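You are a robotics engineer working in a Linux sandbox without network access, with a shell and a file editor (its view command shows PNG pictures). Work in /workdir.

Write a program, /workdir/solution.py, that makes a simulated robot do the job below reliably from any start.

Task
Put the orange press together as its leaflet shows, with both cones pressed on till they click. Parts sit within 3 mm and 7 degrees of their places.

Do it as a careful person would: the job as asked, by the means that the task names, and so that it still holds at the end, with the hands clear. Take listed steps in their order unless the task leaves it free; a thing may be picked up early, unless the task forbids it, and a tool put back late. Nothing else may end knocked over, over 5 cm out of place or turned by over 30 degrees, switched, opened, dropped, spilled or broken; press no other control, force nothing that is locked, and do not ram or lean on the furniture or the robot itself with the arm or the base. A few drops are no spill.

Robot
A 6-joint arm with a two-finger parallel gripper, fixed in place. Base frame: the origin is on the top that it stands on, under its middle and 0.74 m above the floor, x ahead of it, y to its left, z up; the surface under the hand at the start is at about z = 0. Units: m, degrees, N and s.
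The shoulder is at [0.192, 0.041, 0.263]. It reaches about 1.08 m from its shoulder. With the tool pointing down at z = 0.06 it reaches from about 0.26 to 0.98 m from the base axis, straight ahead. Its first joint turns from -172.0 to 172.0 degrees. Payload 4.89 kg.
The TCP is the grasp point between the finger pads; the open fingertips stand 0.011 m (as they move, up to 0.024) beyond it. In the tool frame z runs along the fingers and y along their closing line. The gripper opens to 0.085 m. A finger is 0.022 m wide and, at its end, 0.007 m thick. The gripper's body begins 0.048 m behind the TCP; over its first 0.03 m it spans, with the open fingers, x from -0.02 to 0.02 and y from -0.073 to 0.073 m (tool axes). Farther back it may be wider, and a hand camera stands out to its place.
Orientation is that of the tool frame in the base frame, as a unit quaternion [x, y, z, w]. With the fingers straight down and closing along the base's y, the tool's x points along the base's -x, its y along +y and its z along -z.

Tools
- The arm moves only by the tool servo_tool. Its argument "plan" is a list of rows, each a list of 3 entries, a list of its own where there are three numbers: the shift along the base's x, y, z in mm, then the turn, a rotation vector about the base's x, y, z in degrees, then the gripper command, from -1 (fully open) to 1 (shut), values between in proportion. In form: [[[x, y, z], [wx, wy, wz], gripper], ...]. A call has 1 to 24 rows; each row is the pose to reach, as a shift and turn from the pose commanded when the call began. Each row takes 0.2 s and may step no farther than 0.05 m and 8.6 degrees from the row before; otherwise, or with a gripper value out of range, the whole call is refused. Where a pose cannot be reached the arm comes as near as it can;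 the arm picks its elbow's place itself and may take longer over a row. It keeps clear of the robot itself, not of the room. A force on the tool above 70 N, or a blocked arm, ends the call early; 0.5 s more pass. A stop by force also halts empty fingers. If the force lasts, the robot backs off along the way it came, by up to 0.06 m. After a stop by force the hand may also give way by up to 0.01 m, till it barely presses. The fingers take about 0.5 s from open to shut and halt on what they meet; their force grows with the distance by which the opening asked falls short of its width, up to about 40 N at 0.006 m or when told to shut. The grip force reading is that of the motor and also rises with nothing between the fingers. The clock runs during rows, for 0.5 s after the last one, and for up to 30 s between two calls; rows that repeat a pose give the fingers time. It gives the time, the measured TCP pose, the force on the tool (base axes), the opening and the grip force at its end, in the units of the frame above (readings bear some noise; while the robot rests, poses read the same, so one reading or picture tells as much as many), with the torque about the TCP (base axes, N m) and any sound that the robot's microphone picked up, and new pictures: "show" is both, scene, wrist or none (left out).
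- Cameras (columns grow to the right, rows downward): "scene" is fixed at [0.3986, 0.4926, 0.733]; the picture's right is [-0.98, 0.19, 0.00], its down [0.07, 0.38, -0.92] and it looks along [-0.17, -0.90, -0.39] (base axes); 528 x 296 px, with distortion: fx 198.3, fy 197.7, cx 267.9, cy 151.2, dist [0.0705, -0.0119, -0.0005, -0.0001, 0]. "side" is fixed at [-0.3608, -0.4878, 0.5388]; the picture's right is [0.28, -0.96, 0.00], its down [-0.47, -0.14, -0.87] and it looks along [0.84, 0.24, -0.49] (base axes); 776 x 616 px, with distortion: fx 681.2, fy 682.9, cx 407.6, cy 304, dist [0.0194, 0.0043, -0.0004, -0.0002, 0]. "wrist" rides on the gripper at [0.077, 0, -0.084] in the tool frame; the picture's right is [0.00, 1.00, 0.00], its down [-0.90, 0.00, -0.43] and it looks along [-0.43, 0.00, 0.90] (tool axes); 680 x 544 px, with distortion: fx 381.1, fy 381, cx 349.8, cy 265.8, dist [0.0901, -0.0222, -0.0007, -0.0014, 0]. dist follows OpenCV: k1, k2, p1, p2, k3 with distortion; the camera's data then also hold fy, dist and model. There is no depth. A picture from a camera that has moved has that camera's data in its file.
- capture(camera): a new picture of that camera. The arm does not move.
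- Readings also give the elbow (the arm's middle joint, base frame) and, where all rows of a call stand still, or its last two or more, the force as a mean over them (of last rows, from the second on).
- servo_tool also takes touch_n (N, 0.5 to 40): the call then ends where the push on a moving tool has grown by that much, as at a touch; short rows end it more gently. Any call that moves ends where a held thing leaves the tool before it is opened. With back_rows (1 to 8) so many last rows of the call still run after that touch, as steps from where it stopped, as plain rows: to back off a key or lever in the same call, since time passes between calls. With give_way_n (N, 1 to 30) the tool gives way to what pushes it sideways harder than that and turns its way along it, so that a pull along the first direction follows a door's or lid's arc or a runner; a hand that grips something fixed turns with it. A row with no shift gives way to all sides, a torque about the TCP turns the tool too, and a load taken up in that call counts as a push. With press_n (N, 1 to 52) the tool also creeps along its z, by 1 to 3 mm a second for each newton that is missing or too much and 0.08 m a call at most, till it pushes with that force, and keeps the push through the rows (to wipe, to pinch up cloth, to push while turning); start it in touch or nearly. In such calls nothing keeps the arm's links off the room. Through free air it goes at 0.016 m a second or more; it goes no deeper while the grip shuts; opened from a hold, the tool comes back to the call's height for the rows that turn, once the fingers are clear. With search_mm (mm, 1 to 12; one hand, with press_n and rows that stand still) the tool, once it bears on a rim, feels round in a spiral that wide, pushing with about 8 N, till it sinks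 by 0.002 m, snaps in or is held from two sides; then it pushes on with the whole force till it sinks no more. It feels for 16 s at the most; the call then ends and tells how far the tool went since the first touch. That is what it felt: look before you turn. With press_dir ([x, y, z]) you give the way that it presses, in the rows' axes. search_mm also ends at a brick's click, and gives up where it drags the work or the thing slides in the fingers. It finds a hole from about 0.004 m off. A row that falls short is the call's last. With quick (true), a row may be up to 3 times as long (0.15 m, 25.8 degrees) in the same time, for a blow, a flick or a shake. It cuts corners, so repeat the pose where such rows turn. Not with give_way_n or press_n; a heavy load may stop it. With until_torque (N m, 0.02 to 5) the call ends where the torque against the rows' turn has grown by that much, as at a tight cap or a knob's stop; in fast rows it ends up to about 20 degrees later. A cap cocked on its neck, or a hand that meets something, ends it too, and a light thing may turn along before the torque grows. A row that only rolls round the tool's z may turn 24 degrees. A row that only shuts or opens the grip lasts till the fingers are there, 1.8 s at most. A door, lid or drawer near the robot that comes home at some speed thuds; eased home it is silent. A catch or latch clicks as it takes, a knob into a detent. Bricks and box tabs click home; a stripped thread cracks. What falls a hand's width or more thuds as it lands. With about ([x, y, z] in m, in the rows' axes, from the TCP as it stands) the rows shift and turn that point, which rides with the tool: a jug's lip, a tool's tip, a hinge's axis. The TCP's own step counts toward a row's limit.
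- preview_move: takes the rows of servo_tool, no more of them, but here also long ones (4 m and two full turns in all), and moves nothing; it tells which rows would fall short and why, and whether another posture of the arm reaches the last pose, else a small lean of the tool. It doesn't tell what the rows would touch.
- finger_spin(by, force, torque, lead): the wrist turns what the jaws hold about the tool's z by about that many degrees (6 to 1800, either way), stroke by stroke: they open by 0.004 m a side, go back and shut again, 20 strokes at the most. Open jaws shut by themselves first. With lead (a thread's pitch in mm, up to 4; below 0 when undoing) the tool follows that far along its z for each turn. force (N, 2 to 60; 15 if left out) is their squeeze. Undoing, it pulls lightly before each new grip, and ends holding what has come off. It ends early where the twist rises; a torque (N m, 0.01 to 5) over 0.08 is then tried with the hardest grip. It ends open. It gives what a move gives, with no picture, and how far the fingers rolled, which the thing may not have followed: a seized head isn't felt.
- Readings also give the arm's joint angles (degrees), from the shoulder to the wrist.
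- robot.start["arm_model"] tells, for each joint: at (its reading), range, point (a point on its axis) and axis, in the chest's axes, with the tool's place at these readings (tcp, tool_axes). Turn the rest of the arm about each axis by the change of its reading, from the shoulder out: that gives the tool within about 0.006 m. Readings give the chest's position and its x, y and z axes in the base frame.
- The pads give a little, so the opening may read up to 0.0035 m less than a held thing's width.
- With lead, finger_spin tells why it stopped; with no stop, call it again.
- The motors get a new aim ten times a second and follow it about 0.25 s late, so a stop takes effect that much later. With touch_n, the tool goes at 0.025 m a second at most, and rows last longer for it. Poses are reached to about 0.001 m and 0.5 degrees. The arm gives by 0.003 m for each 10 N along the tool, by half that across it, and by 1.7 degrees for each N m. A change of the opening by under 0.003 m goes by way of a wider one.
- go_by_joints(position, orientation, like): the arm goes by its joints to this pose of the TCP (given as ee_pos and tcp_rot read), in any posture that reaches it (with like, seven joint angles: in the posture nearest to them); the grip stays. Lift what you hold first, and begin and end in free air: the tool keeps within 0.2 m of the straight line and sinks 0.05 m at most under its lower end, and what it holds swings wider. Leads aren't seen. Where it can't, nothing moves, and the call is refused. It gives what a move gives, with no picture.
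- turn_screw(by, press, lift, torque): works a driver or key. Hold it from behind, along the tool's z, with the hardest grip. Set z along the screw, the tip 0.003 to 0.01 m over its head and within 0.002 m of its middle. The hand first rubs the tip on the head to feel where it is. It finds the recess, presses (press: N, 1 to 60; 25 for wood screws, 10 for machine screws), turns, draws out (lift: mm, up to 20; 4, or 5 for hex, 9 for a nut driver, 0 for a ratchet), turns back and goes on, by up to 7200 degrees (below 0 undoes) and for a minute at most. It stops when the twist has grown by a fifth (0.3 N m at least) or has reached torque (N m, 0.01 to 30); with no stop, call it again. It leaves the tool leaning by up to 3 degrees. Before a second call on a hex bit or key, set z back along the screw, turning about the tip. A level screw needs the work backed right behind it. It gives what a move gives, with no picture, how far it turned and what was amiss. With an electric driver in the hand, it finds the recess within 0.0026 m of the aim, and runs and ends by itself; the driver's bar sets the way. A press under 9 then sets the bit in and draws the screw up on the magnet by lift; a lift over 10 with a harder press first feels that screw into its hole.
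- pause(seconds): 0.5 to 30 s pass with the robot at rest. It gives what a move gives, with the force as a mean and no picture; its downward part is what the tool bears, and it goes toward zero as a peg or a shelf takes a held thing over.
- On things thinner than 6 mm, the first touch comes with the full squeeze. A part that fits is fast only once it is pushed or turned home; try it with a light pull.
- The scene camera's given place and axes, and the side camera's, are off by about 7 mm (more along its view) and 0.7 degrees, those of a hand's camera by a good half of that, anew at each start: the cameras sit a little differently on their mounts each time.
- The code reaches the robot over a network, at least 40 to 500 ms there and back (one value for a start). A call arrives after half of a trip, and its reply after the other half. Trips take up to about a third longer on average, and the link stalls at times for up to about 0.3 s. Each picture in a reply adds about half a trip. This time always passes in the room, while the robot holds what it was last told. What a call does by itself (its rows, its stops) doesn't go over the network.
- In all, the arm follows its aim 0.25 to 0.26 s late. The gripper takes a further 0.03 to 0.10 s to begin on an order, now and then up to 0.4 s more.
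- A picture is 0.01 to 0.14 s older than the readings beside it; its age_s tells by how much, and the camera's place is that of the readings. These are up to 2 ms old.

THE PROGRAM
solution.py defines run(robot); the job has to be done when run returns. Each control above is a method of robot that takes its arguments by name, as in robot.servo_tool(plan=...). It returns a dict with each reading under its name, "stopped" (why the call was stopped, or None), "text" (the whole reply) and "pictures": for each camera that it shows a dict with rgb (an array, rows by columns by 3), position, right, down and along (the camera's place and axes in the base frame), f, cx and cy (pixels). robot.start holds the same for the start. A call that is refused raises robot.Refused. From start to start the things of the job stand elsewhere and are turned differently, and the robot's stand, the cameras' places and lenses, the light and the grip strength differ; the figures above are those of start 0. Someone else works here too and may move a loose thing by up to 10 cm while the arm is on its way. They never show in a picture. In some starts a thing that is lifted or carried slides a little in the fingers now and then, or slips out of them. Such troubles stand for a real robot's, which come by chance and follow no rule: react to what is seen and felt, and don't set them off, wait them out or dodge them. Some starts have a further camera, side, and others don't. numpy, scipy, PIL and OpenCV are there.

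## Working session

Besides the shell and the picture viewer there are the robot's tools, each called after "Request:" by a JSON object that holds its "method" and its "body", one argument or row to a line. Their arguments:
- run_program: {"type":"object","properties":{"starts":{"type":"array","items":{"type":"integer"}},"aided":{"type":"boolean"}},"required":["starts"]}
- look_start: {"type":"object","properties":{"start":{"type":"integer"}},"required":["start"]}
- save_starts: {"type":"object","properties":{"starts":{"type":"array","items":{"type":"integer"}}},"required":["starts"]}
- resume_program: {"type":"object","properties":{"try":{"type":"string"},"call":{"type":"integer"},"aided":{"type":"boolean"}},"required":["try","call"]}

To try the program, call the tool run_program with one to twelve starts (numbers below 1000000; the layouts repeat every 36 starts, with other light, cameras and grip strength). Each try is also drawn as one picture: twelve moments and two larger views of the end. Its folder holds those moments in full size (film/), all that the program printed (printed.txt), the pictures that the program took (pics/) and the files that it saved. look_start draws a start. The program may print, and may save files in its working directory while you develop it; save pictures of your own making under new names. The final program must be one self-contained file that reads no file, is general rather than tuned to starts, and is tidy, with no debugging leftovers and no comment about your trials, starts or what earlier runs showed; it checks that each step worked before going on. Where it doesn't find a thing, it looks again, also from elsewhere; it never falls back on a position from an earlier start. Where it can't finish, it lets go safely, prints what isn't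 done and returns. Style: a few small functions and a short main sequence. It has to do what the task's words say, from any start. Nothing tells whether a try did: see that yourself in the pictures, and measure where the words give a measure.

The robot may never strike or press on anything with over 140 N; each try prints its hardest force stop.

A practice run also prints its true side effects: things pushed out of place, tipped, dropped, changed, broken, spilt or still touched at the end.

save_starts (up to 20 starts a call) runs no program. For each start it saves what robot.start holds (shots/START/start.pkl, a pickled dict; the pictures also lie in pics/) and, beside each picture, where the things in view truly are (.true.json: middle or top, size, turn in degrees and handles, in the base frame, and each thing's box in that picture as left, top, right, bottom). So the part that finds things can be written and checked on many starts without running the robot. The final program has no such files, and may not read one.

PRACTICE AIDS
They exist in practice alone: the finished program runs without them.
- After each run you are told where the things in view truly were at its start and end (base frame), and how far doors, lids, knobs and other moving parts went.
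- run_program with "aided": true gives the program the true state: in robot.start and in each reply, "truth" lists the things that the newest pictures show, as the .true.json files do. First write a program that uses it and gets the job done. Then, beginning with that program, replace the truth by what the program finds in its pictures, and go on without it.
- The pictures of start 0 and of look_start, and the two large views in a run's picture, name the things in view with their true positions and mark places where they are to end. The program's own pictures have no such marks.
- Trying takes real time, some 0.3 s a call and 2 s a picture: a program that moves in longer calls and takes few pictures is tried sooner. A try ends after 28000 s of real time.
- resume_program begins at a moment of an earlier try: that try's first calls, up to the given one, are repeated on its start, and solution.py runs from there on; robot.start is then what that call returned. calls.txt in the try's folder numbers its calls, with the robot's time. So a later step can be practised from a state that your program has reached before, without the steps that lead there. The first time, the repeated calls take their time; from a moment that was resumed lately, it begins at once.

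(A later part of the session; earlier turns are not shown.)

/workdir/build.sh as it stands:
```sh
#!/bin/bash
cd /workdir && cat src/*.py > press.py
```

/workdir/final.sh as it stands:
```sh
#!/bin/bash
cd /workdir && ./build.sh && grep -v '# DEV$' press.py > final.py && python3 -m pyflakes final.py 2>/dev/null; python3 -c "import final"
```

```bash
cd /workdir && ./final.sh && sed -n 1,480p final.py
```

```text
"""Puts the orange press together, guided by the wrist camera.

Lengths are in mm and angles in degrees. A pose is a 4 x 4 matrix. A part's own frame has its origin
in the middle of its underside and z along its axis.
"""
from contextlib import suppress
from dataclasses import dataclass, replace
from functools import cached_property, partial, reduce
from itertools import chain, combinations_with_replacement, islice, product
from operator import add

import cv2
import numpy as np
from scipy.ndimage import maximum_filter
from scipy.spatial import ConvexHull
from scipy.spatial.transform import Rotation


class Failed(Exception):
    """A step did not work; it may be tried again."""


class Stuck(Exception):
    """The job cannot go on."""


# ---------------------------------------------------------------- poses

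def pose(at=(0, 0, 0), turn=(0, 0, 0)):
    """Pose(s) from a position and a rotation vector."""
    at, turn = np.broadcast_arrays(np.asarray(at, float), np.asarray(turn, float))
    out = np.zeros(at.shape[:-1] + (4, 4))
    out[..., :3, :3] = Rotation.from_rotvec(turn.reshape(-1, 3), degrees=True).as_matrix().reshape(at.shape + (3,))
    out[..., :3, 3], out[..., 3, 3] = at, 1
    return out


def spin(angle):
    return pose(turn=np.multiply.outer(angle, (0, 0, 1)))


def shifted(frame, by):
    return pose(by) @ frame


def rotvec(frame):
    return Rotation.from_matrix(frame[..., :3, :3]).as_rotvec(degrees=True)


def apply(frame, points):
    return points @ np.swapaxes(frame[..., :3, :3], -1, -2) + frame[..., None, :3, 3]


def norm(vectors):
    return np.linalg.norm(vectors, axis=-1)


def unit(vectors):
    return vectors / np.maximum(norm(vectors), 1e-9)[..., None]


def bearing(vectors):
    return np.degrees(np.arctan2(vectors[..., 1], vectors[..., 0]))


def wrap(angle, period=360):
    return (angle + period / 2) % period - period / 2


def tilt(frame):
    return np.degrees(np.arccos(np.clip(frame[..., 2, 2], -1, 1)))


def leans(frame):
    return tilt(frame) > 12


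def lies(frame):
    return tilt(frame) > 45


inv = np.linalg.inv


# ---------------------------------------------------------------- the arm's reach and the room it needs

SHOULDER = np.array([60., 0, 263])
UP = np.array([0., 0, 1])
DOWN = pose(turn=(0, 180, 0))
CAMERA_AT = np.array([77., 0, -84])
CAMERA_PITCH = 25.5
ARM_RADIUS = 60
MAST = (-85, -170, 45, 1000)    # on the robot's stand: x, y, radius, top
OPEN, EMPTY = 85., 1.5      # the widest opening, and one that holds nothing


def pointing(heading, lean, at=(0, 0, 0)):
    """A tool pose whose camera faces along heading, with the fingers leaning that way from straight down."""
    return pose(at) @ spin(heading) @ pose(turn=np.multiply.outer(lean, (0, -1, 0))) @ DOWN


def azimuth(point):
    return bearing(point - SHOULDER)


def fingertip(width):
    """How far the fingertips stand beyond the TCP at this opening."""
    return min(24., np.sqrt(57 ** 2 - (width / 2 - 5.4) ** 2) - 32.3)


def posture(tools):
    """For tool poses: points along the forearm and wrist, the shoulder-to-wrist span, the last joint's angle,
    and how nearly the hand lines up with the wrist's axis."""
    along = tools[..., :3, 2]
    wrist = tools[..., :3, 3] - 242 * along
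    first = np.radians(azimuth(wrist)) - np.arcsin(np.clip(133 / norm((wrist - SHOULDER)[..., :2]), 0, 1))
    out = np.stack([np.cos(first), np.sin(first), 0 * first], -1)
    left = np.cross(UP, out)
    link = unit(np.cross(along, left))
    knee = wrist - 100 * link
    reach = knee - 133 * left - SHOULDER
    span = norm(reach)
    rise = np.arctan2(reach[..., 2], (reach * out).sum(-1))
    rise = rise + np.arccos(np.clip((425 ** 2 + span ** 2 - 392 ** 2) / (850 * span), -1, 1))
    elbow = 425 * (np.cos(rise)[..., None] * out + np.sin(rise)[..., None] * UP)
    forearm = [SHOULDER + elbow + (reach - elbow) * k for k in np.linspace(0, 1, 9)]
    roll = np.degrees(np.arctan2((tools[..., :3, 1] * link).sum(-1), -(tools[..., :3, 0] * link).sum(-1)))
    return np.stack(forearm + [knee - 65 * left, knee, wrist], -2), span, -roll, np.abs((along * left).sum(-1))


def reachable(tools):
    points, span, roll, lined_up = posture(tools)
    free = (points[..., -4:, 2].max(-1) < 595) & (norm(points[..., :2] - MAST[:2]).min(-1) > MAST[2] + ARM_RADIUS)
    return free & (span > 180) & (span < 815) & (np.abs(roll) < 170) & (lined_up < 0.8)


def hand_balls(width):
    """Balls (x, y, z, radius) that cover the hand, in the tool frame."""
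    tip, side = fingertip(width), width / 2
    finger = [(x, side + 3.5, tip - back, 3.5) for x in (-7.5, 0, 7.5) for back in (3.5, 12)]
    finger += [(x, side + 6, tip - 26, 6) for x in (-5, 5)]
    finger += [(0, side + 10, tip - 44, 14), (0, side / 2 + 32, -60, 20)]
    body = [(0, 0, -80, 40), (0, 0, -130, 42), (0, 0, -185, 42), (78, 0, -95, 27), (-45, 0, -110, 25)]
    return np.array(finger + [(x, -y, z, r) for x, y, z, r in finger] + body)


def gaps(centres, radii, posts):
    """The least gap between balls and the robot's stand or upright cylinders (x, y, radius, top)."""
    beyond = np.stack([centres[..., 0] - 158, np.abs(centres[..., 1]) - 225, centres[..., 2] - 95], -1)
    gap = norm(np.maximum(beyond, 0))
    for x, y, radius, top in posts:
        beyond = np.stack([norm(centres[..., :2] - (x, y)) - radius, centres[..., 2] - top], -1)
        gap = np.minimum(gap, norm(np.maximum(beyond, 0)) + np.minimum(beyond.max(-1), 0))
    return (gap - radii).min(-1)


def fence(points, margin=110, radius=1e6):
    """Huge posts that enclose the points and the robot, with a margin."""
    corners = np.vstack([np.array(points)[:, :2], 300 * spin(np.arange(0, 360, 45))[:, :2, 0]])
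    return [(x * (margin + radius - offset), y * (margin + radius - offset), radius, 1000)
            for x, y, offset in ConvexHull(corners).equations]


def clearance(tools, balls, posts):
    """The least gap that the arm and these balls on the tool keep at the tool poses."""
    centres, arm = apply(tools, balls[:, :3]), posture(tools)[0]
    bulky = balls[:, 3] > 10
    table = np.minimum((centres[..., 2] - balls[:, 3])[..., bulky].min(-1), arm[..., 2].min(-1) - ARM_RADIUS) - 8
    trunk = gaps(centres, balls[:, 3], [*posts, MAST, (*SHOULDER[:2], 85, 340)])
    return np.minimum(np.minimum(table, trunk), gaps(arm, ARM_RADIUS, posts))


def to_polar(tool):
    """Azimuth, radius, height, yaw from the radial direction, and the lean in radial axes."""
    angle = azimuth(tool[:3, 3])
    local = spin(-angle) @ tool
    axis = np.cross(-UP, local[:3, 2])
    lean = unit(axis) * np.degrees(np.arctan2(norm(axis), -local[2, 2]))
    roll = posture(tool)[2]
    yaw = roll + wrap(bearing(-(pose(turn=-lean) @ local)[:3, 0]) - roll)
    return np.array([angle, norm((tool[:3, 3] - SHOULDER)[:2]), tool[2, 3], yaw, *lean[:2]])


def from_polar(polar):
    angle, radius, height, yaw, lean_x, lean_y = np.moveaxis(polar, -1, 0)
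    out = pose(np.stack([radius, 0 * radius, height], -1), np.stack([lean_x, lean_y, 0 * yaw], -1))
    return pose(SHOULDER * (1, 1, 0)) @ spin(angle) @ out @ spin(yaw) @ DOWN


def raised(polar, height):
    """The polar pose lifted to this height, and moved in, out or around as far as the arm needs for that."""
    lifted = np.r_[polar[:2], max(polar[2], height), polar[3:]]
    if reachable(from_polar(lifted)):
        return lifted
    moves = np.array(list(product(range(0, 19, 3), range(-240, 241, 8), *[[0]] * 4)))
    return lifted + moves[np.argmin(norm(moves[:, :2] * (8, 1)) + 1000 * ~reachable(from_polar(lifted + moves)))]


def overhead(angle, radius, height, lean=0):
    """A tool pose within reach, at or near this place, with the camera on the robot's side."""
    return from_polar(raised(np.array([angle, radius, 0, 0, 0, -lean]), height))


def route(start, goal, height, stride):
    """Tool poses, a row apart, that lead up to the height, around the base and down to the goal."""
    a, b = to_polar(start), to_polar(goal)
    corners = [a, raised(a, height), raised(b, height), b]
    path = []
    for p, q in zip(corners, corners[1:]):
        fine = from_polar(np.linspace(p, q, 21))
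        steps = inv(fine[:-1]) @ fine[1:]
        rows = int(np.ceil(20 * max(norm(steps[:, :3, 3]).max() / stride, norm(rotvec(steps)).max() / 7.5) - 1e-3))
        path += list(np.linspace(p, q, rows + 1)[1:])
    return from_polar(np.array(path or [b]))


def safest_route(start, goal, balls, posts, stride):
    """The lowest route that keeps well clear of everything, the ways straight up and down aside."""
    def cost(height):
        path = route(start, goal, height, 10)
        plumb = (norm((path[:, None] - [start, goal])[..., :2, 3]).min(-1) < 1) & (path[:, 2, 3] < height - 1)
        tight = np.clip(30 - clearance(path, balls, posts), 0, None) * ~plumb
        return (tight ** 2).sum() + 300 * (~reachable(path)).sum() + 0.2 * len(path)

    return route(start, goal, min(range(0, 346, 15), key=cost), stride)


def ranked(tools, costs):
    """Up to a dozen of the tool poses, the cheapest first, without their closest neighbours in cost."""
    return tools[np.argsort(costs)[:36:3]]


def viewpoints(target, heading, posts, incline=35, distance=200):
    """Free tool poses from which the camera sees the target, those most like the wished-for one first."""
    wish = np.array([azimuth(target) + heading, incline, distance])
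    change = np.array(list(product(range(-90, 91, 15), range(-30, 31, 10), (0, 40, 80, 130))), float)
    head, incl, dist = (wish + change).T
    tools = pointing(head, incl + 8 - CAMERA_PITCH)
    eyes = target - dist[:, None] * pointing(head, incl)[:, :3, 2]
    tools[:, :3, 3] = eyes - tools[:, :3, :3] @ CAMERA_AT
    others = [p for p in posts if norm(target[:2] - p[:2]) > 25]
    sight = gaps(target + np.linspace(0.15, 1, 12)[:, None] * (eyes - target)[:, None], 0, others)
    cost = np.abs(change) @ (0.5, 1, 0.25) + 2 * np.clip(25 - sight, 0, 40)
    cost += 0.5 * np.clip(240 - posture(tools)[1], 0, None)
    cost += 10 * np.clip(30 - clearance(tools, hand_balls(OPEN), posts), 0, None)
    return ranked(tools[reachable(tools)], cost[reachable(tools)])


# ---------------------------------------------------------------- moving

class Arm:
    def __init__(self, robot):
        self.robot, self.reply = robot, robot.start
        self.opening, self.heard = OPEN, ''

    @property
    def tool(self):
        turn = Rotation.from_quat(self.reply['tcp_rot']).as_rotvec(degrees=True)
        return pose(1000 * np.array(self.reply['ee_pos']), turn)

    @property
    def width(self):
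        return 1000 * self.reply['width']

    def rows(self, path):
        now, grip = self.tool, float(np.clip(1 - 2 * self.opening / OPEN, -1, 1))
        rows, last = [], 0
        for goal in path:
            turn = rotvec(goal @ inv(now))
            last = min(turn, turn - 360 * unit(turn), key=lambda way: norm(way - last))
            rows.append([(goal - now)[:3, 3].round(3).tolist(), last.round(3).tolist(), grip])
        return rows

    def call(self, control, **arguments):
        try:
            return control(**arguments)
        except self.robot.Refused as refusal:
            raise Failed(f'a move was refused: {refusal}') from None

    def can_follow(self, path):
        some = np.unique(np.linspace(0, len(path) - 1, 24).round().astype(int))
        preview = self.call(self.robot.preview_move, plan=self.rows(np.array(path)[some]))
        return 'would fall short' not in preview['text']

    def follow(self, path, **options):
        """Runs through the poses; returns why it stopped early, if it did."""
        for first in range(0, len(path), 20):
            piece = path[first:first + 20]
            self.reply = self.call(self.robot.servo_tool, plan=self.rows(piece), **options)
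            self.heard += str(self.reply.get('heard') or '')
            miss = inv(self.tool) @ piece[-1]
            if self.opening == 0 and self.width < EMPTY:
                raise Failed('the fingers are empty')
            if self.reply['stopped']:
                return self.reply['stopped']
            if 'press_n' not in options and (norm(miss[:3, 3]) > 9 or norm(rotvec(miss)) > 3):
                return 'out of reach'
        return None

    def move(self, path):
        stopped = self.follow(path)
        if stopped:
            raise Failed(f'the arm stopped on its way: {stopped}')

    def straight(self, goal, stride=20.):
        """Poses that lead the TCP straight to the goal."""
        now = self.tool
        shift, turn = goal[:3, 3] - now[:3, 3], rotvec(goal @ inv(now))
        count = int(max(norm(shift) / stride, norm(turn) / 5)) + 1
        share = np.arange(1, count + 1)[:, None] / count
        return pose(now[:3, 3] + share * shift, share * turn) @ pose(turn=rotvec(now))

    def feel(self, goal, stride, force):
        """Goes straight to the goal unless something is touched first; returns whether it was."""
        return self.follow(self.straight(goal, stride), touch_n=force) is not None

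    def wriggle(self):
        """Feels around, pressing lightly downward, until what the hand holds sinks in."""
        self.follow([self.tool] * 2, press_n=8, search_mm=5, press_dir=[0, 0, -1])

    def settle(self, goal):
        """Goes to a pose nearby and corrects what is left over."""
        for _ in range(4):
            self.move(self.straight(goal))
            if norm((self.tool - goal)[:2, 3]) < 0.35:
                break

    def grip(self, opening):
        self.opening = opening
        self.follow([self.tool])

    def picture(self):
        self.follow([self.tool] * 2, show='wrist')
        return self.reply['pictures']['wrist']


# ---------------------------------------------------------------- shapes

SMOOTH, CREASE, GLASS = range(3)


class Shape:
    """Edge samples (point, tangent, the normals of the two faces), their kinds, and the solids that hide them."""

    def __init__(self, edges, kinds, sections=(), boxes=()):
        self.edges, self.kinds, self.sections, self.boxes = edges, kinds, list(sections), list(boxes)

    def __add__(self, other):
        return Shape(np.vstack([self.edges, other.edges]), np.r_[self.kinds, other.kinds],
                     self.sections + other.sections, self.boxes + other.boxes)

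    def moved(self, frame):
        edges = self.edges @ frame[:3, :3].T
        edges[:, 0] += frame[:3, 3]
        return Shape(edges, self.kinds, [s + (0, frame[2, 3]) for s in self.sections],
                     [(frame @ centre, half) for centre, half in self.boxes])

    def ring_of(self, count):
        return reduce(add, [self.moved(spin(360 * k / count)) for k in range(count)])

    @cached_property
    def section(self):
        cut = np.zeros((1000, 320), np.uint8)
        for outline in self.sections:
            cv2.fillPoly(cut, [np.round(4 * outline).astype(np.int32)], 1)
        return cv2.erode(np.pad(cut[1:-1], ((1, 1), (0, 0))), np.ones((5, 5), np.uint8))

    def hides(self, points, eye):
        rays = unit(eye - points)
        steps = np.arange(1.5, 170, 1.3, dtype=np.float32)
        x, y, z = points.T[..., None].astype(np.float32) + rays.T[..., None].astype(np.float32) * steps
        hit = cv2.remap(self.section, 4 * np.sqrt(x * x + y * y), 4 * z, cv2.INTER_NEAREST).any(1)
        for centre, half in self.boxes:
            start, way = apply(inv(centre), points), rays @ centre[:3, :3] + 1e-9
            a, b = (half - 0.3 - start) / way, (0.3 - half - start) / way
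            hit |= np.maximum(np.minimum(a, b).max(1), 0) < np.maximum(a, b).min(1)
        return hit

    def outline(self, eye):
        """The edges seen from the eye: points, outward normals of their sight planes, weights, and which are glass."""
        rays = eye - self.edges[:, 0]
        one, two = np.einsum('nk,nfk->fn', rays, self.edges[:, 2:])
        keep = (one * two < 0) | (self.kinds == GLASS) | ((self.kinds == CREASE) & (one > 0))
        points, tangents, *faces = self.edges[keep].transpose(1, 0, 2)
        kinds, rays = self.kinds[keep], unit(rays[keep])
        across = np.cross(tangents, rays)
        outward = np.cross(rays, np.cross(sum(faces), rays))
        sides = np.sign((across * outward).sum(1, keepdims=True) + 1e-9)
        normals = np.where((kinds == SMOOTH)[:, None], outward, across * sides)
        weights = np.where((one * two < 0)[keep], 1, 0.4) * norm(across)
        seen = ~self.hides(points, eye)
        return points[seen], unit(normals[seen]), weights[seen], kinds[seen] == GLASS


def lathe(*profile, glass=False):
    """A body of revolution from its (radius, height) corners, listed up the outside."""
    corners = np.array(profile, float)
    ways = unit(np.diff(corners, axis=0))
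    faces = np.c_[ways[:, 1], 0 * ways[:, 0], -ways[:, 0]]
    edges, kinds = [], []

    def sweep(samples, count, kind):
        turns = spin(np.arange(count) * 360 / count)[:, :3, :3]
        edges.append(np.einsum('aij,snj->sani', turns, np.array(samples, float)).reshape(-1, 4, 3))
        kinds.append(np.full(len(edges[-1]), kind))

    for (r, z), before, after in zip(corners[1:], faces, faces[1:]):
        kind = SMOOTH if before @ after > 0.935 else GLASS if glass else CREASE
        sweep([[(r, 0, z), (0, 1, 0), before, after]], int(np.clip(2.5 * r, 16, 90)), kind)
    for a, b, way, face in zip(corners, corners[1:], ways, faces):
        if abs(way[1]) > 0.05:
            stations = np.linspace(a, b, 2 * int(norm(b - a) / 2.5) + 3)[1::2]
            sides = [spin(angle)[:3, :3] @ face for angle in (-3, 3)]
            sweep([[(r, 0, z), (way[0], 0, way[1]), *sides] for r, z in stations], 60, SMOOTH)
    return Shape(np.vstack(edges), np.concatenate(kinds), [] if glass else [corners])


def bar(x0, x1, half_width, z0, z1):
    """A box along x."""
    centre, half = np.array([x0 + x1, 0, z0 + z1]) / 2, np.array([x1 - x0, 2 * half_width, z1 - z0]) / 2
    edges = []
    for axis, s, t in product(range(3), (-1, 1), (-1, 1)):
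        along, one, two = np.roll(np.eye(3), -axis, 0) * [[1], [s], [t]]
        for k in np.linspace(-1, 1, 2 * round(half[axis] / 1.25) + 1)[1::2]:
            edges.append([centre + half * (k * along + one + two), along, one, two])
    return Shape(np.array(edges), np.full(len(edges), CREASE), boxes=[(pose(centre), half)] * int(z1 > z0))


def pipe(radius, *path):
    """A round bar through (x, z) points."""
    pieces = []
    for a, b in zip(np.array(path, float), np.array(path[1:], float)):
        straight = lathe((radius, 0), (radius, norm(b - a)), glass=True)
        pieces.append(straight.moved(pose((a[0], 0, a[1]), (0, 90 - bearing(b - a), 0))))
    return reduce(add, pieces)


# ---------------------------------------------------------------- the parts

@dataclass(eq=False)
class Part:
    name: str
    radius: float
    height: float
    seat: float         # height of its underside in the finished press
    period: float       # the turn after which it looks the same; 0 if it is round
    patch: tuple        # a colour, the radii of a ring that has it and of one that hasn't, and their height
    shape: Shape
    bulk: tuple = ()    # cylinders (x, radius, top) that hold it, where one would be too coarse
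    topple: float = 0   # the tilt at which it lies when it has fallen over
    rights: float = 0   # a tilt from which it falls back on its foot


MOTOR = Part('motor', 71, 80, 0, 360, ('dark', 35, 72, 80),
             lathe((0, 0), (70.8, 0), (70.8, 17), (66.3, 67.8), (56.2, 67.8), (56.2, 80), (0, 80))
             + lathe((0, 5.7), (70.9, 5.7), (70.9, 13.9), (0, 13.9), glass=True)
             + bar(-7.5, 7.5, 7.5, 80, 80) + bar(55, 65.7, 8.8, 67.8, 73.5))
JUG = Part('jug', 72, 72, 68, 360, ('pale', 40, 0, 16),
           lathe((58, 0), (64.2, 0), (64.8, 16.2), (18.1, 16.2), (18.1, 44.2), (13.6, 44.2), (13.6, 66),
                 (10.3, 66), (10.3, 0))
           + lathe((64.8, 16.2), (71.1, 72), (67.2, 72), (61.4, 16.2), (50, 16.2), glass=True)
           + pipe(5.5, (68, 63), (90.5, 63), (99, 57), (99, 34), (90.5, 24.7), (66, 24.7)),
           bulk=((0, 72, 72), (88, 18, 69)))
SPINDLE = Part('spindle', 9, 96, 68, 90, ('dark', 2, 28, 60),
               lathe((0, 12), (8.3, 12), (8.3, 67.5), (4.4, 67.5), (4.4, 93), (3, 96), (0, 96))
               + bar(-5.5, 5.5, 5.5, 67.5, 80),
               topple=90)
DISC = Part('pulp disc', 58, 21, 112, 30, ('green', 17, 0, 15),
            lathe((53.1, 0), (58.3, 0), (58.3, 3), (53.1, 3), (53.1, 0))
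            + lathe((18.6, 0), (18.6, 20.8), (14.1, 20.8), (14.1, 0)) + bar(17, 54, 4.5, 0, 3).ring_of(12))
BASKET = Part('basket', 74, 39, 117, 0, ('orange', 66, 0, 27),
              lathe((55, 0), (59, 0), (64, 23.2), (73.9, 23.2), (73.9, 38.2), (69.8, 38.2), (69.8, 26.5), (62.7, 26.5),
                    (55.5, 3.2), (55, 3.2)) + lathe((27, 3.2), (19.8, 3.2), (19.8, 0), (27, 0)))
SWEEPER = Part('sweeper', 52, 26, 124, 90, ('dark', 8, 60, 20),
               lathe((0, 12.3), (14, 12.3), (14, 26.3), (0, 26.3)) + bar(-6, 6, 6, 26.3, 26.3)
               + (bar(13, 30, 2.4, 11.3, 16.4) + bar(24.2, 52.2, 2, 0, 15.1)).ring_of(4))
SMALL = Part('small cone', 29, 41, 151, 0, ('yellow', 14, 0, 14),
             lathe((0, 0), (29.2, 0), (29.2, 2.3), (21.1, 2.3), (21.1, 14.6), (17.3, 24), (11.9, 32), (6.6, 38),
                   (3, 40.8), (0, 41.5)),
             topple=119, rights=25)
```

```bash
cd /workdir && sed -n 480,860p final.py
```

```text
             topple=119, rights=25)
LARGE = Part('large cone', 29, 51, 154, 0, ('white', 14, 42, 22),
             lathe((0, 0), (29.2, 0), (29.2, 13.7), (25.8, 22), (20.1, 33), (12.4, 43), (7.4, 48.2), (3, 50.4), (0, 51))
             + lathe((21.5, 5), (21.5, 0), (29, 0)),
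             topple=117, rights=20)
COVER = Part('cover', 69, 89, 144, 0, ('orange', 4, 28, 80),
             lathe((0, 69), (12.4, 69), (12.4, 86.4), (10.9, 89), (0, 89))
             + lathe((60, 0), (68.8, 0), (68.8, 39.8), (47, 68.1), (13, 68.1), glass=True),
             bulk=((0, 69, 52), (0, 58, 69), (0, 13, 89)))
PARTS = [JUG, SPINDLE, DISC, BASKET, SWEEPER, SMALL, LARGE, COVER]
CONES = [SMALL, LARGE]


# ---------------------------------------------------------------- pictures

def sample(image, pixels):
    flat = pixels.reshape(-1, 2).astype(np.float32)
    padded = np.pad(flat, ((0, -len(flat) % 512), (0, 0))).reshape(-1, 512, 2)
    values = cv2.remap(image, padded, None, cv2.INTER_LINEAR)
    return values.reshape((-1,) + image.shape[2:])[:len(flat)].reshape(pixels.shape[:-1] + image.shape[2:])


def blur(image, sigma):
    return cv2.GaussianBlur(image, (0, 0), sigma)


class View:
    """An undistorted wrist picture. lens is the camera's error: shift (3), turn (3) and focal length in per cent.
    screens are posts that hide what is behind them."""

    def __init__(self, picture, tool, width, lens, screens):
        self.tool, self.lens, self.screens, self.fields = tool, lens, screens, {}
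        axes = Rotation.from_matrix(np.array([picture['right'], picture['down'], picture['along']]).T)
        self.mount = pose(1000 * np.array(picture['position']), axes.as_rotvec(degrees=True))
        self.focal = np.array([picture['f'], picture.get('fy', picture['f'])])
        self.centre = np.array([picture['cx'], picture['cy']])
        matrix = np.vstack([np.c_[np.diag(self.focal), self.centre], UP])
        rgb = np.asarray(picture['rgb'], np.float32)
        distortion = np.array(picture['dist'], float)
        maps = cv2.initUndistortRectifyMap(matrix, distortion, None, matrix, rgb.shape[1::-1], cv2.CV_32F)
        rgb = cv2.remap(rgb, *maps, cv2.INTER_CUBIC, borderMode=cv2.BORDER_REPLICATE)
        self.free = cv2.remap(np.ones(rgb.shape[:2], np.float32), *maps, cv2.INTER_NEAREST)
        self.mask_hand(width)
        self.free = cv2.erode(self.free, np.ones((7, 7), np.uint8), borderValue=0)
        grey = np.median(rgb[::4, ::4][self.free[::4, ::4] > 0], axis=0) + 1
        self.image = blur(np.maximum(rgb, 0) / grey + 0.12, 0.7)

    def mask_hand(self, width):
        tip, side = fingertip(width), width / 2
        blocks = [[(side, tip), (side + 7.5, tip), (side + 8, tip - 20), (side, tip - 38), (side + 14, tip - 38)],
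                  [(side - 3, tip - 38), (side + 17, tip - 38), (72, -55), (5, -55)], [(0, -46), (72, -55), (0, -55)]]
        for (block, half), sign in product(zip(blocks, (11.5, 18, 20)), (-1, 1)):
            corners = np.array([(x, sign * y, z) for y, z in block for x in (-half, half)])
            hull = cv2.convexHull(self.project(apply(self.tool, corners)).astype(np.int32))
            cv2.fillConvexPoly(self.free, hull, 0)

    def camera(self, lens=None):
        lens = self.lens if lens is None else lens
        return self.mount @ pose(lens[:3], lens[3:6])

    def project(self, points, frame=np.eye(4), lens=None):
        lens = self.lens if lens is None else lens
        seen = apply(inv(self.camera(lens)) @ frame, points)
        return seen[..., :2] / np.maximum(seen[..., 2:], 1) * self.focal * (1 + lens[6] / 100) + self.centre

    def edges(self, shape, frame, blockers=()):
        """The shape's visible edges: points in its frame, normals in the picture, weights, and which are glass."""
        local = inv(frame) @ self.camera()
        points, normals, weights, glass = shape.outline(local[:3, 3])
        keep = sample(self.free, self.project(points, frame)) > 0.99
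        for other, place in blockers:
            keep &= ~other.hides(apply(inv(place) @ frame, points), (inv(place) @ self.camera())[:3, 3])
        return points[keep], unit(normals[keep] @ local[:3, :2]), weights[keep], glass[keep]

    def field(self, sigma):
        """Edge directions as doubled-angle vectors, spread over sigma pixels."""
        if 0 not in self.fields:
            dx, dy = (cv2.Sobel(np.log(self.image), -1, *order) / 8 for order in ((1, 0), (0, 1)))
            tensor = blur(np.dstack([(dx * dx - dy * dy).mean(2), 2 * (dx * dy).mean(2)]), 0.8)
            strength, angle = np.sqrt(norm(tensor)), np.arctan2(tensor[..., 1], tensor[..., 0]) / 2
            slopes = [(strength * 1e4 * f(angle)).astype(np.int16) for f in (np.cos, np.sin)]
            ridge = cv2.Canny(*slopes, 40, 60, L2gradient=True)
            self.fields[0] = unit(tensor) * ((ridge > 0) * self.free * strength / (strength + 0.015))[..., None]
        if sigma not in self.fields:
            spread = blur(self.fields[0], sigma) * 2.5 * sigma
            self.fields[sigma] = (spread / np.maximum(norm(spread), 1)[..., None]).astype(np.float32)
        return self.fields[sigma]

    @cached_property
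    def colours(self):
        red, green, blue = np.moveaxis(np.log(self.image), -1, 0)
        warm, vivid, light = red - green, green - blue, (red + green + blue) / 3
        plain = (np.abs(warm) < 0.28) & (vivid < 0.55)
        masks = dict(dark=plain & (light < -0.3), pale=plain & (light > -0.4), white=plain & (light > -0.1),
                     green=(warm < -0.25) & (vivid > 0.5), orange=(warm > 0.3) & (vivid > 0.4),
                     yellow=(np.abs(warm - 0.08) < 0.2) & (vivid > 0.7))
        return {name: mask.astype(np.uint8) for name, mask in masks.items()}

    def patch(self, frames, colour, inner, outer, height):
        """How far a ring on the frames has the colour and differs from a ring around it, and the share in sight."""
        circle = spin(np.arange(0, 360, 45))[:, :3, 0]
        patch, around = (self.project(circle * radius + UP * height, frames) for radius in (inner, outer))
        free = sample(self.free, patch)
        tint = (sample(self.colours[colour], patch) * free).sum(-1) / (free.sum(-1) + 0.01)
        if outer:
            own = np.median(sample(self.image, patch), -2, keepdims=True) + 1e-3
            contrast = norm(np.log((sample(self.image, around) + 1e-3) / own)) / (0.2 if colour == 'white' else 0.7)
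            tint = tint * np.clip(1.4 * np.clip(contrast, 0, 1).mean(-1) - 0.3, 0, 1)
        return tint, free.mean(-1) * ~self.screened(apply(frames, UP[None] * height))

    def screened(self, points):
        rays = points + np.linspace(0, 0.8, 12)[:, None] * (self.camera()[:3, 3] - points)
        return (gaps(rays, 0, self.screens) < 0) & (gaps(points, 0, self.screens) > 0)

    def tinted(self, part, frames):
        """The same for the part's patch. A cone that lies may show only the rim of its hollow foot."""
        tint, sight = self.patch(frames, *part.patch)
        if part in CONES and lies(frames).all():
            tint = np.maximum(tint, self.patch(frames, part.patch[0], 25, part.patch[2], 0)[0])
        return tint, sight

    def match(self, pixels, normals, sigma):
        """How well edges with these normals lie at these pixels, from -1 to 1."""
        x, y = np.moveaxis(normals, -1, 0)
        values = sample(self.field(sigma), pixels)
        return values[..., 0] * (x * x - y * y) + values[..., 1] * 2 * x * y

    def nearest_edges(self, pixels, normals, reach):
        """Offsets along the normals to the best edges within reach, and their strengths."""
        along = np.arange(-reach - 1, reach + 1.1, 0.5)
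        line = pixels[:, None] + along[:, None] * normals[:, None]
        profile = sum(sample(self.image, line + k * normals[:, None, ::-1] * (1, -1)) for k in (-1, 0, 1)) / 3
        slope = norm(profile[:, 2:] - profile[:, :-2]) / profile.mean((1, 2))[:, None].clip(0.1)
        a, b, c = slope[:, :-2], slope[:, 1:-1], slope[:, 2:]
        peaks = b * ((b >= a) & (b > c))
        best = np.arange(len(b)), np.argmax(np.sqrt(peaks) * np.exp(-(along[2:-2] / reach) ** 2), 1)
        fine = np.clip((a - c)[best] / np.minimum((a - 2 * b + c)[best], -1e-9), -1, 1)
        return along[2:-2][best[1]] + fine / 4, peaks[best]


# ---------------------------------------------------------------- fitting shapes to pictures

def nudged(frame, pivot, change):
    return pivot @ pose(change[..., :3], change[..., 3:6]) @ inv(pivot) @ frame


def search(shape, views, frame, pivot, spread, blockers=(), sigmas=(6, 4, 4, 2.5, 2.5, 1.5)):
    """A shrinking random search for the pose at which the shape's edges match best."""
    random = np.random.default_rng(0)
    mean, scatter = np.zeros(6), np.diag(np.square(spread))
    for sigma in sigmas:
        edges = [(view, *view.edges(shape, nudged(frame, pivot, mean), blockers)) for view in views]
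        for _ in range(2):
            changes = np.vstack([mean, random.multivariate_normal(mean, scatter, 300)])
            frames, score, total = nudged(frame, pivot, changes), 0, 1
            for view, points, normals, weights, _ in edges:
                some = random.permutation(len(points))[:150]
                if len(some):
                    score = score + view.match(view.project(points[some], frames), normals[some], sigma) @ weights[some]
                    total += weights[some].sum()
            score = score / total - 0.004 * norm(changes / np.maximum(spread, 1e-6)) ** 2
            best = changes[np.argsort(-score)[:25]]
            mean, scatter = best[:12].mean(0), 0.75 * np.cov(best.T) + 0.25 * scatter
    return nudged(frame, pivot, mean)


def refine(shape, views, frame, pivot, spread, blockers=(), start=None, lens_spread=np.zeros(7), reaches=(4, 3, 2, 2)):
    """Least squares on the edges, tied to frame by spread; with lens_spread it also corrects the views' lens."""
    lens, scale = views[0].lens, np.r_[spread, lens_spread]
    loose = np.flatnonzero(scale)
    first = np.eye(4) if start is None else inv(pivot) @ start @ inv(frame) @ pivot
    values = np.r_[first[:3, 3], rotvec(first), lens]
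    for reach in reaches:
        now, pairs = nudged(frame, pivot, values), []
        for view in views:
            points, normals, weights, _ = view.edges(shape, now, blockers)
            if len(points):
                pixels = view.project(points, now)
                offsets, strengths = view.nearest_edges(pixels, normals, reach)
                weights = weights * strengths / (strengths + 0.06)
                pairs.append((view, points, normals, pixels + offsets[:, None] * normals, weights))
        if not pairs:
            break

        def misses(v):
            at = nudged(frame, pivot, v)
            return np.concatenate([((view.project(p, at, v[6:]) - q) * n).sum(1) for view, p, n, q, _ in pairs])

        for _ in range(3):
            miss = misses(values)
            slopes = np.array([misses(values + 0.01 * np.eye(13)[k]) - miss for k in loose]) * 100
            trust = np.concatenate([pair[-1] for pair in pairs]) / (1 + (miss * 4 / reach) ** 2) * 0.5
            tie = scale[loose] ** -2.
            pull = slopes @ (trust * miss) + tie * values[loose]
            values[loose] -= np.linalg.solve((slopes * trust) @ slopes.T + np.diag(tie), pull)
        lens[:] = values[6:]
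    return nudged(frame, pivot, values)


def agreement(shape, views, frame, blockers=()):
    """The share of the shape's visible edges that the pictures show."""
    found, total = 0, 10
    for view in views:
        points, normals, weights, _ = view.edges(shape, frame, blockers)
        if len(points):
            found += np.clip(view.match(view.project(points, frame), normals, 1), 0, None) @ weights
            total += weights.sum()
    return found / total


# ---------------------------------------------------------------- finding the parts

GRID = 5
LIKELY, SURE = 0.27, 0.42       # qualities of fit
STANDING = pose(4 * UP)


def bottom(part, frame):
    return min(frame[2, 3], apply(frame, part.shape.edges[:, 0])[:, 2].min())


def stance(part, angle, height):
    """The part tilted by the angle, with its patch over the origin and its lowest point just above the height."""
    frame = pose(turn=(0, -angle, 0)) @ pose(-UP * part.patch[3])
    return shifted(frame, UP * (height + 4 - bottom(part, frame)))


def stances(part, highest):
    """The ways in which a part may have come to rest at the origin: upright at some height, or on its side."""
    upright = [shifted(STANDING, UP * height) for height in np.arange(0, max(highest, 30), 14)]
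    return upright + [stance(part, part.topple, 0)] * (part.topple > 0)


def yaws(part, rest):
    """The turns about the vertical at which the part, resting so, looks different."""
    return spin(np.arange(0, 360 if leans(rest) else 90 if part is SWEEPER else 1, 10))


def sweep(part, rest, view, places):
    """How well the part, resting so, matches the view per place and yaw, and per place how much of it is in sight."""
    eye, turns = view.camera()[:3, 3], yaws(part, rest) @ rest
    frames, facing = pose(places) @ spin(bearing(eye - places)), np.round(bearing(eye - places) / 10).astype(int)
    tint, sight = np.max([view.tinted(part, frames @ turn) for turn in turns[::9]], axis=0)
    score, rings = np.zeros((len(places), len(turns))), norm((places - eye)[:, :2]) // 50
    for ring, (k, turn) in product(np.unique(rings[tint * sight > 0.3]), enumerate(turns)):
        here = np.flatnonzero((rings == ring) & (tint * sight > 0.3))
        points, normals, weights, _ = part.shape.outline(apply(inv(turn), np.array([[50 * ring + 25, 0, eye[2]]]))[0])
        some, turned = np.linspace(0, len(points) - 1, 70).astype(int), frames[here] @ turn
        across = unit(normals[some] @ np.swapaxes(turned[:, :3, :3], 1, 2) @ view.camera()[:3, :2])
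        pixels = view.project(points[some], turned)
        seen = sample(view.free, pixels) @ weights[some] + 0.1 * weights[some].sum()
        score[here, (facing[here] + k) % len(turns)] = view.match(pixels, across, 2.5) @ weights[some] / seen
    return score.clip(0) * tint[:, None], sight * 500 / np.maximum(norm(places - eye), 300)


def likelihood(part, rest, views, places, allowed, doubt):
    """Per place of a grid: how well the views agree that the part rests there; doubt counts as so many against."""
    total, weight = np.zeros(allowed.shape + (len(yaws(part, rest)),)), np.full(allowed.shape, doubt)
    for view in views:
        pixels = view.project(places + apply(rest, UP[None] * part.patch[3]))
        here = allowed & (sample(cv2.dilate(view.free, np.ones((41, 41))), pixels) > 0)
        score, sight = np.zeros(total.shape), np.zeros(allowed.shape)
        if here.any():
            score[here], sight[here] = sweep(part, rest, view, places[here])
        total += maximum_filter(score, (3, 3, 1)) * sight[..., None]
        weight += sight
    return blur(total.max(-1) / weight, 0.7)


def guesses(part, views, near, within, taken=(), ways=(STANDING,), doubt=0.4):
    """Rough poses of the part, the likeliest first, near one of some points and outside the taken places."""
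    near = np.atleast_2d(near)[:, :2]
    x, y = np.meshgrid(*(np.arange(a - within, b + within + 1, GRID) for a, b in zip(near.min(0), near.max(0))))
    places = np.dstack([x, y, 0 * x])
    inside = (norm(places[..., None, :2] - near).min(-1) < within) & (x > -250)
    free = (inside & (gaps(places[..., None, :] + UP * rest[2, 3], 0.6 * part.radius, taken) > 0) for rest in ways)
    scores = np.array([likelihood(part, rest, views, places, allowed, doubt) for rest, allowed in zip(ways, free)])
    for _ in range(3 if len(ways) == 1 else 6):
        way, *cell = np.unravel_index(np.argmax(scores), scores.shape)
        if scores.max() > 0.08:
            place = places[tuple(cell)]
            scores[way, norm(places - place) < 30] = 0
            turns = spin(np.arange(0, 360 if leans(ways[way]) else 1, 6))
            frames = by_match(part, views, pose(place) @ turns @ ways[way])
            sectors = np.unique(bearing(frames[:, :3, 2]) // 60, return_index=True)[1]
            yield from frames[np.sort(sectors)[:4]]


def askew(part, views, motor):
    """Rough poses of a part that leans against the press or lies tilted on it."""
    angles = range(15, 136 if part in CONES else 91, 15)
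    for within, heights in ((95 + part.radius, [0]), (65, range(70, max(part.seat, 80) + 20, 14))):
        ways = [stance(part, *way) for way in product(angles, heights)]
        yield from guesses(part, views, motor[:3, 3], within, ways=ways, doubt=2.)


def middle(part, frame):
    return pose(apply(frame, UP[None] * part.height / 2)[0])


def by_match(part, views, frames, blockers=()):
    """The frames, those first at which the part's edges match best."""
    scores = np.zeros(len(frames))
    for view, (k, frame) in product(views, enumerate(frames)):
        points, normals, weights, _ = view.edges(part.shape, frame, blockers)
        if len(points):
            scores[k] += view.match(view.project(points, frame), normals, 2.5) @ weights
    return frames[np.argsort(-scores)]


def best_yaw(part, views, frame, blockers=()):
    turns = spin(np.arange(0, part.period or 1, 6 if part.period > 30 else 3))
    return by_match(part, views, frame @ turns, blockers)[0]


def quality(part, views, frame, blockers=()):
    tints = np.array([view.tinted(part, frame) for view in views])
    colour = 1.25 * tints.prod(1).sum() / max(tints[:, 1].sum(), 0.9)
    return agreement(part.shape, views, frame, blockers) * min(1, colour)


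def play(part, frame):
    """How far off this rough pose of the part may be, along and about the base's axes."""
    lean = 0 if part.name == MOTOR.name else 2 if part is SPINDLE else 5
    return np.array([6, 6, 3, 3.5, 3.5, 12] if leans(frame) else [6, 6, 4, lean, lean, 6 * (part.period > 0)])


def locate(part, views, frame, spread, blockers=()):
    """The part's pose, starting from a frame that is off by about spread, and how well it fits the views."""
    pivot = middle(part, frame)
    views = sorted(views, key=lambda v: norm((v.camera() - pivot)[:3, 3]) / (v.tinted(part, frame)[1] + 0.01))[:3]
    views = [v for v in views if v.tinted(part, frame)[1] > 0.3] or views[:1]
    if part.period in (30, 90):
        frame = best_yaw(part, views, frame, blockers)
    rough = best_yaw(part, views, search(part.shape, views, frame, pivot, spread, blockers), blockers)
    start = search(part.shape, views, rough, middle(part, rough), spread / 2, blockers, sigmas=(2.5, 2.5, 1.5))
    frame = refine(part.shape, views, rough, middle(part, rough), spread, blockers, start)
    return frame, quality(part, views, frame, blockers)


def spots(part, views, rough_poses, blockers=(), slack=1., least=LIKELY):
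    """Poses, fitted from the rough ones, that the views bear out: sure ones at once, then the rest, the best first."""
    likely = []
    for rough in rough_poses:
        frame, fit = locate(part, views, rough, slack * play(part, rough), blockers)
        if fit > SURE:
            yield frame
        elif fit > least:
            likely.append((fit, frame))
    yield from (frame for _, frame in sorted(likely, key=lambda pair: -pair[0]))


def calibrate(press, views, frame):
    """Corrects the views' lens so that they agree on the press, which stands on the table; returns its pose."""
    fits = [locate(press, [view], frame, 1.3 * play(press, frame)) for view in views]
    weights = np.repeat([fit ** 2 for _, fit in fits], 3)
    terms = np.vstack([np.c_[np.eye(3, 2), -view.mount[:3, :3]] for view in views])
    places = np.ravel([seen[:3, 3] for seen, _ in fits])
    x, y, *shift = np.linalg.lstsq(terms * weights[:, None], places * weights, rcond=None)[0]
    views[0].lens[:3] += shift
    frame = shifted(frame, (x, y, 0) - frame[:3, 3])
    for reaches in ((8, 6, 4, 3), (4, 3, 2, 2)):
        frame = refine(press.shape, views, best_yaw(press, views, frame), pose(frame[:3, 3]), (8, 8, 0, 0, 0, 5),
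                       lens_spread=(4, 4, 10, 0.5, 0.5, 0.5, 0.3), reaches=reaches)
    return frame


def post(part, frame):
    """Upright cylinders (x, y, radius, top) that hold the part."""
    lean, posts = np.radians(tilt(frame)), []
    for offset, radius, height in part.bulk or [(0, part.radius, part.height)]:
        x, y, z = apply(frame, np.array([[offset, 0, height / 2]]))[0]
        top = z + height / 2 * abs(np.cos(lean)) + radius * np.sin(lean)
        posts.append((x, y, radius + height / 2 * np.sin(lean), top))
    return posts


# ---------------------------------------------------------------- grasps

@dataclass
class Grip:
```

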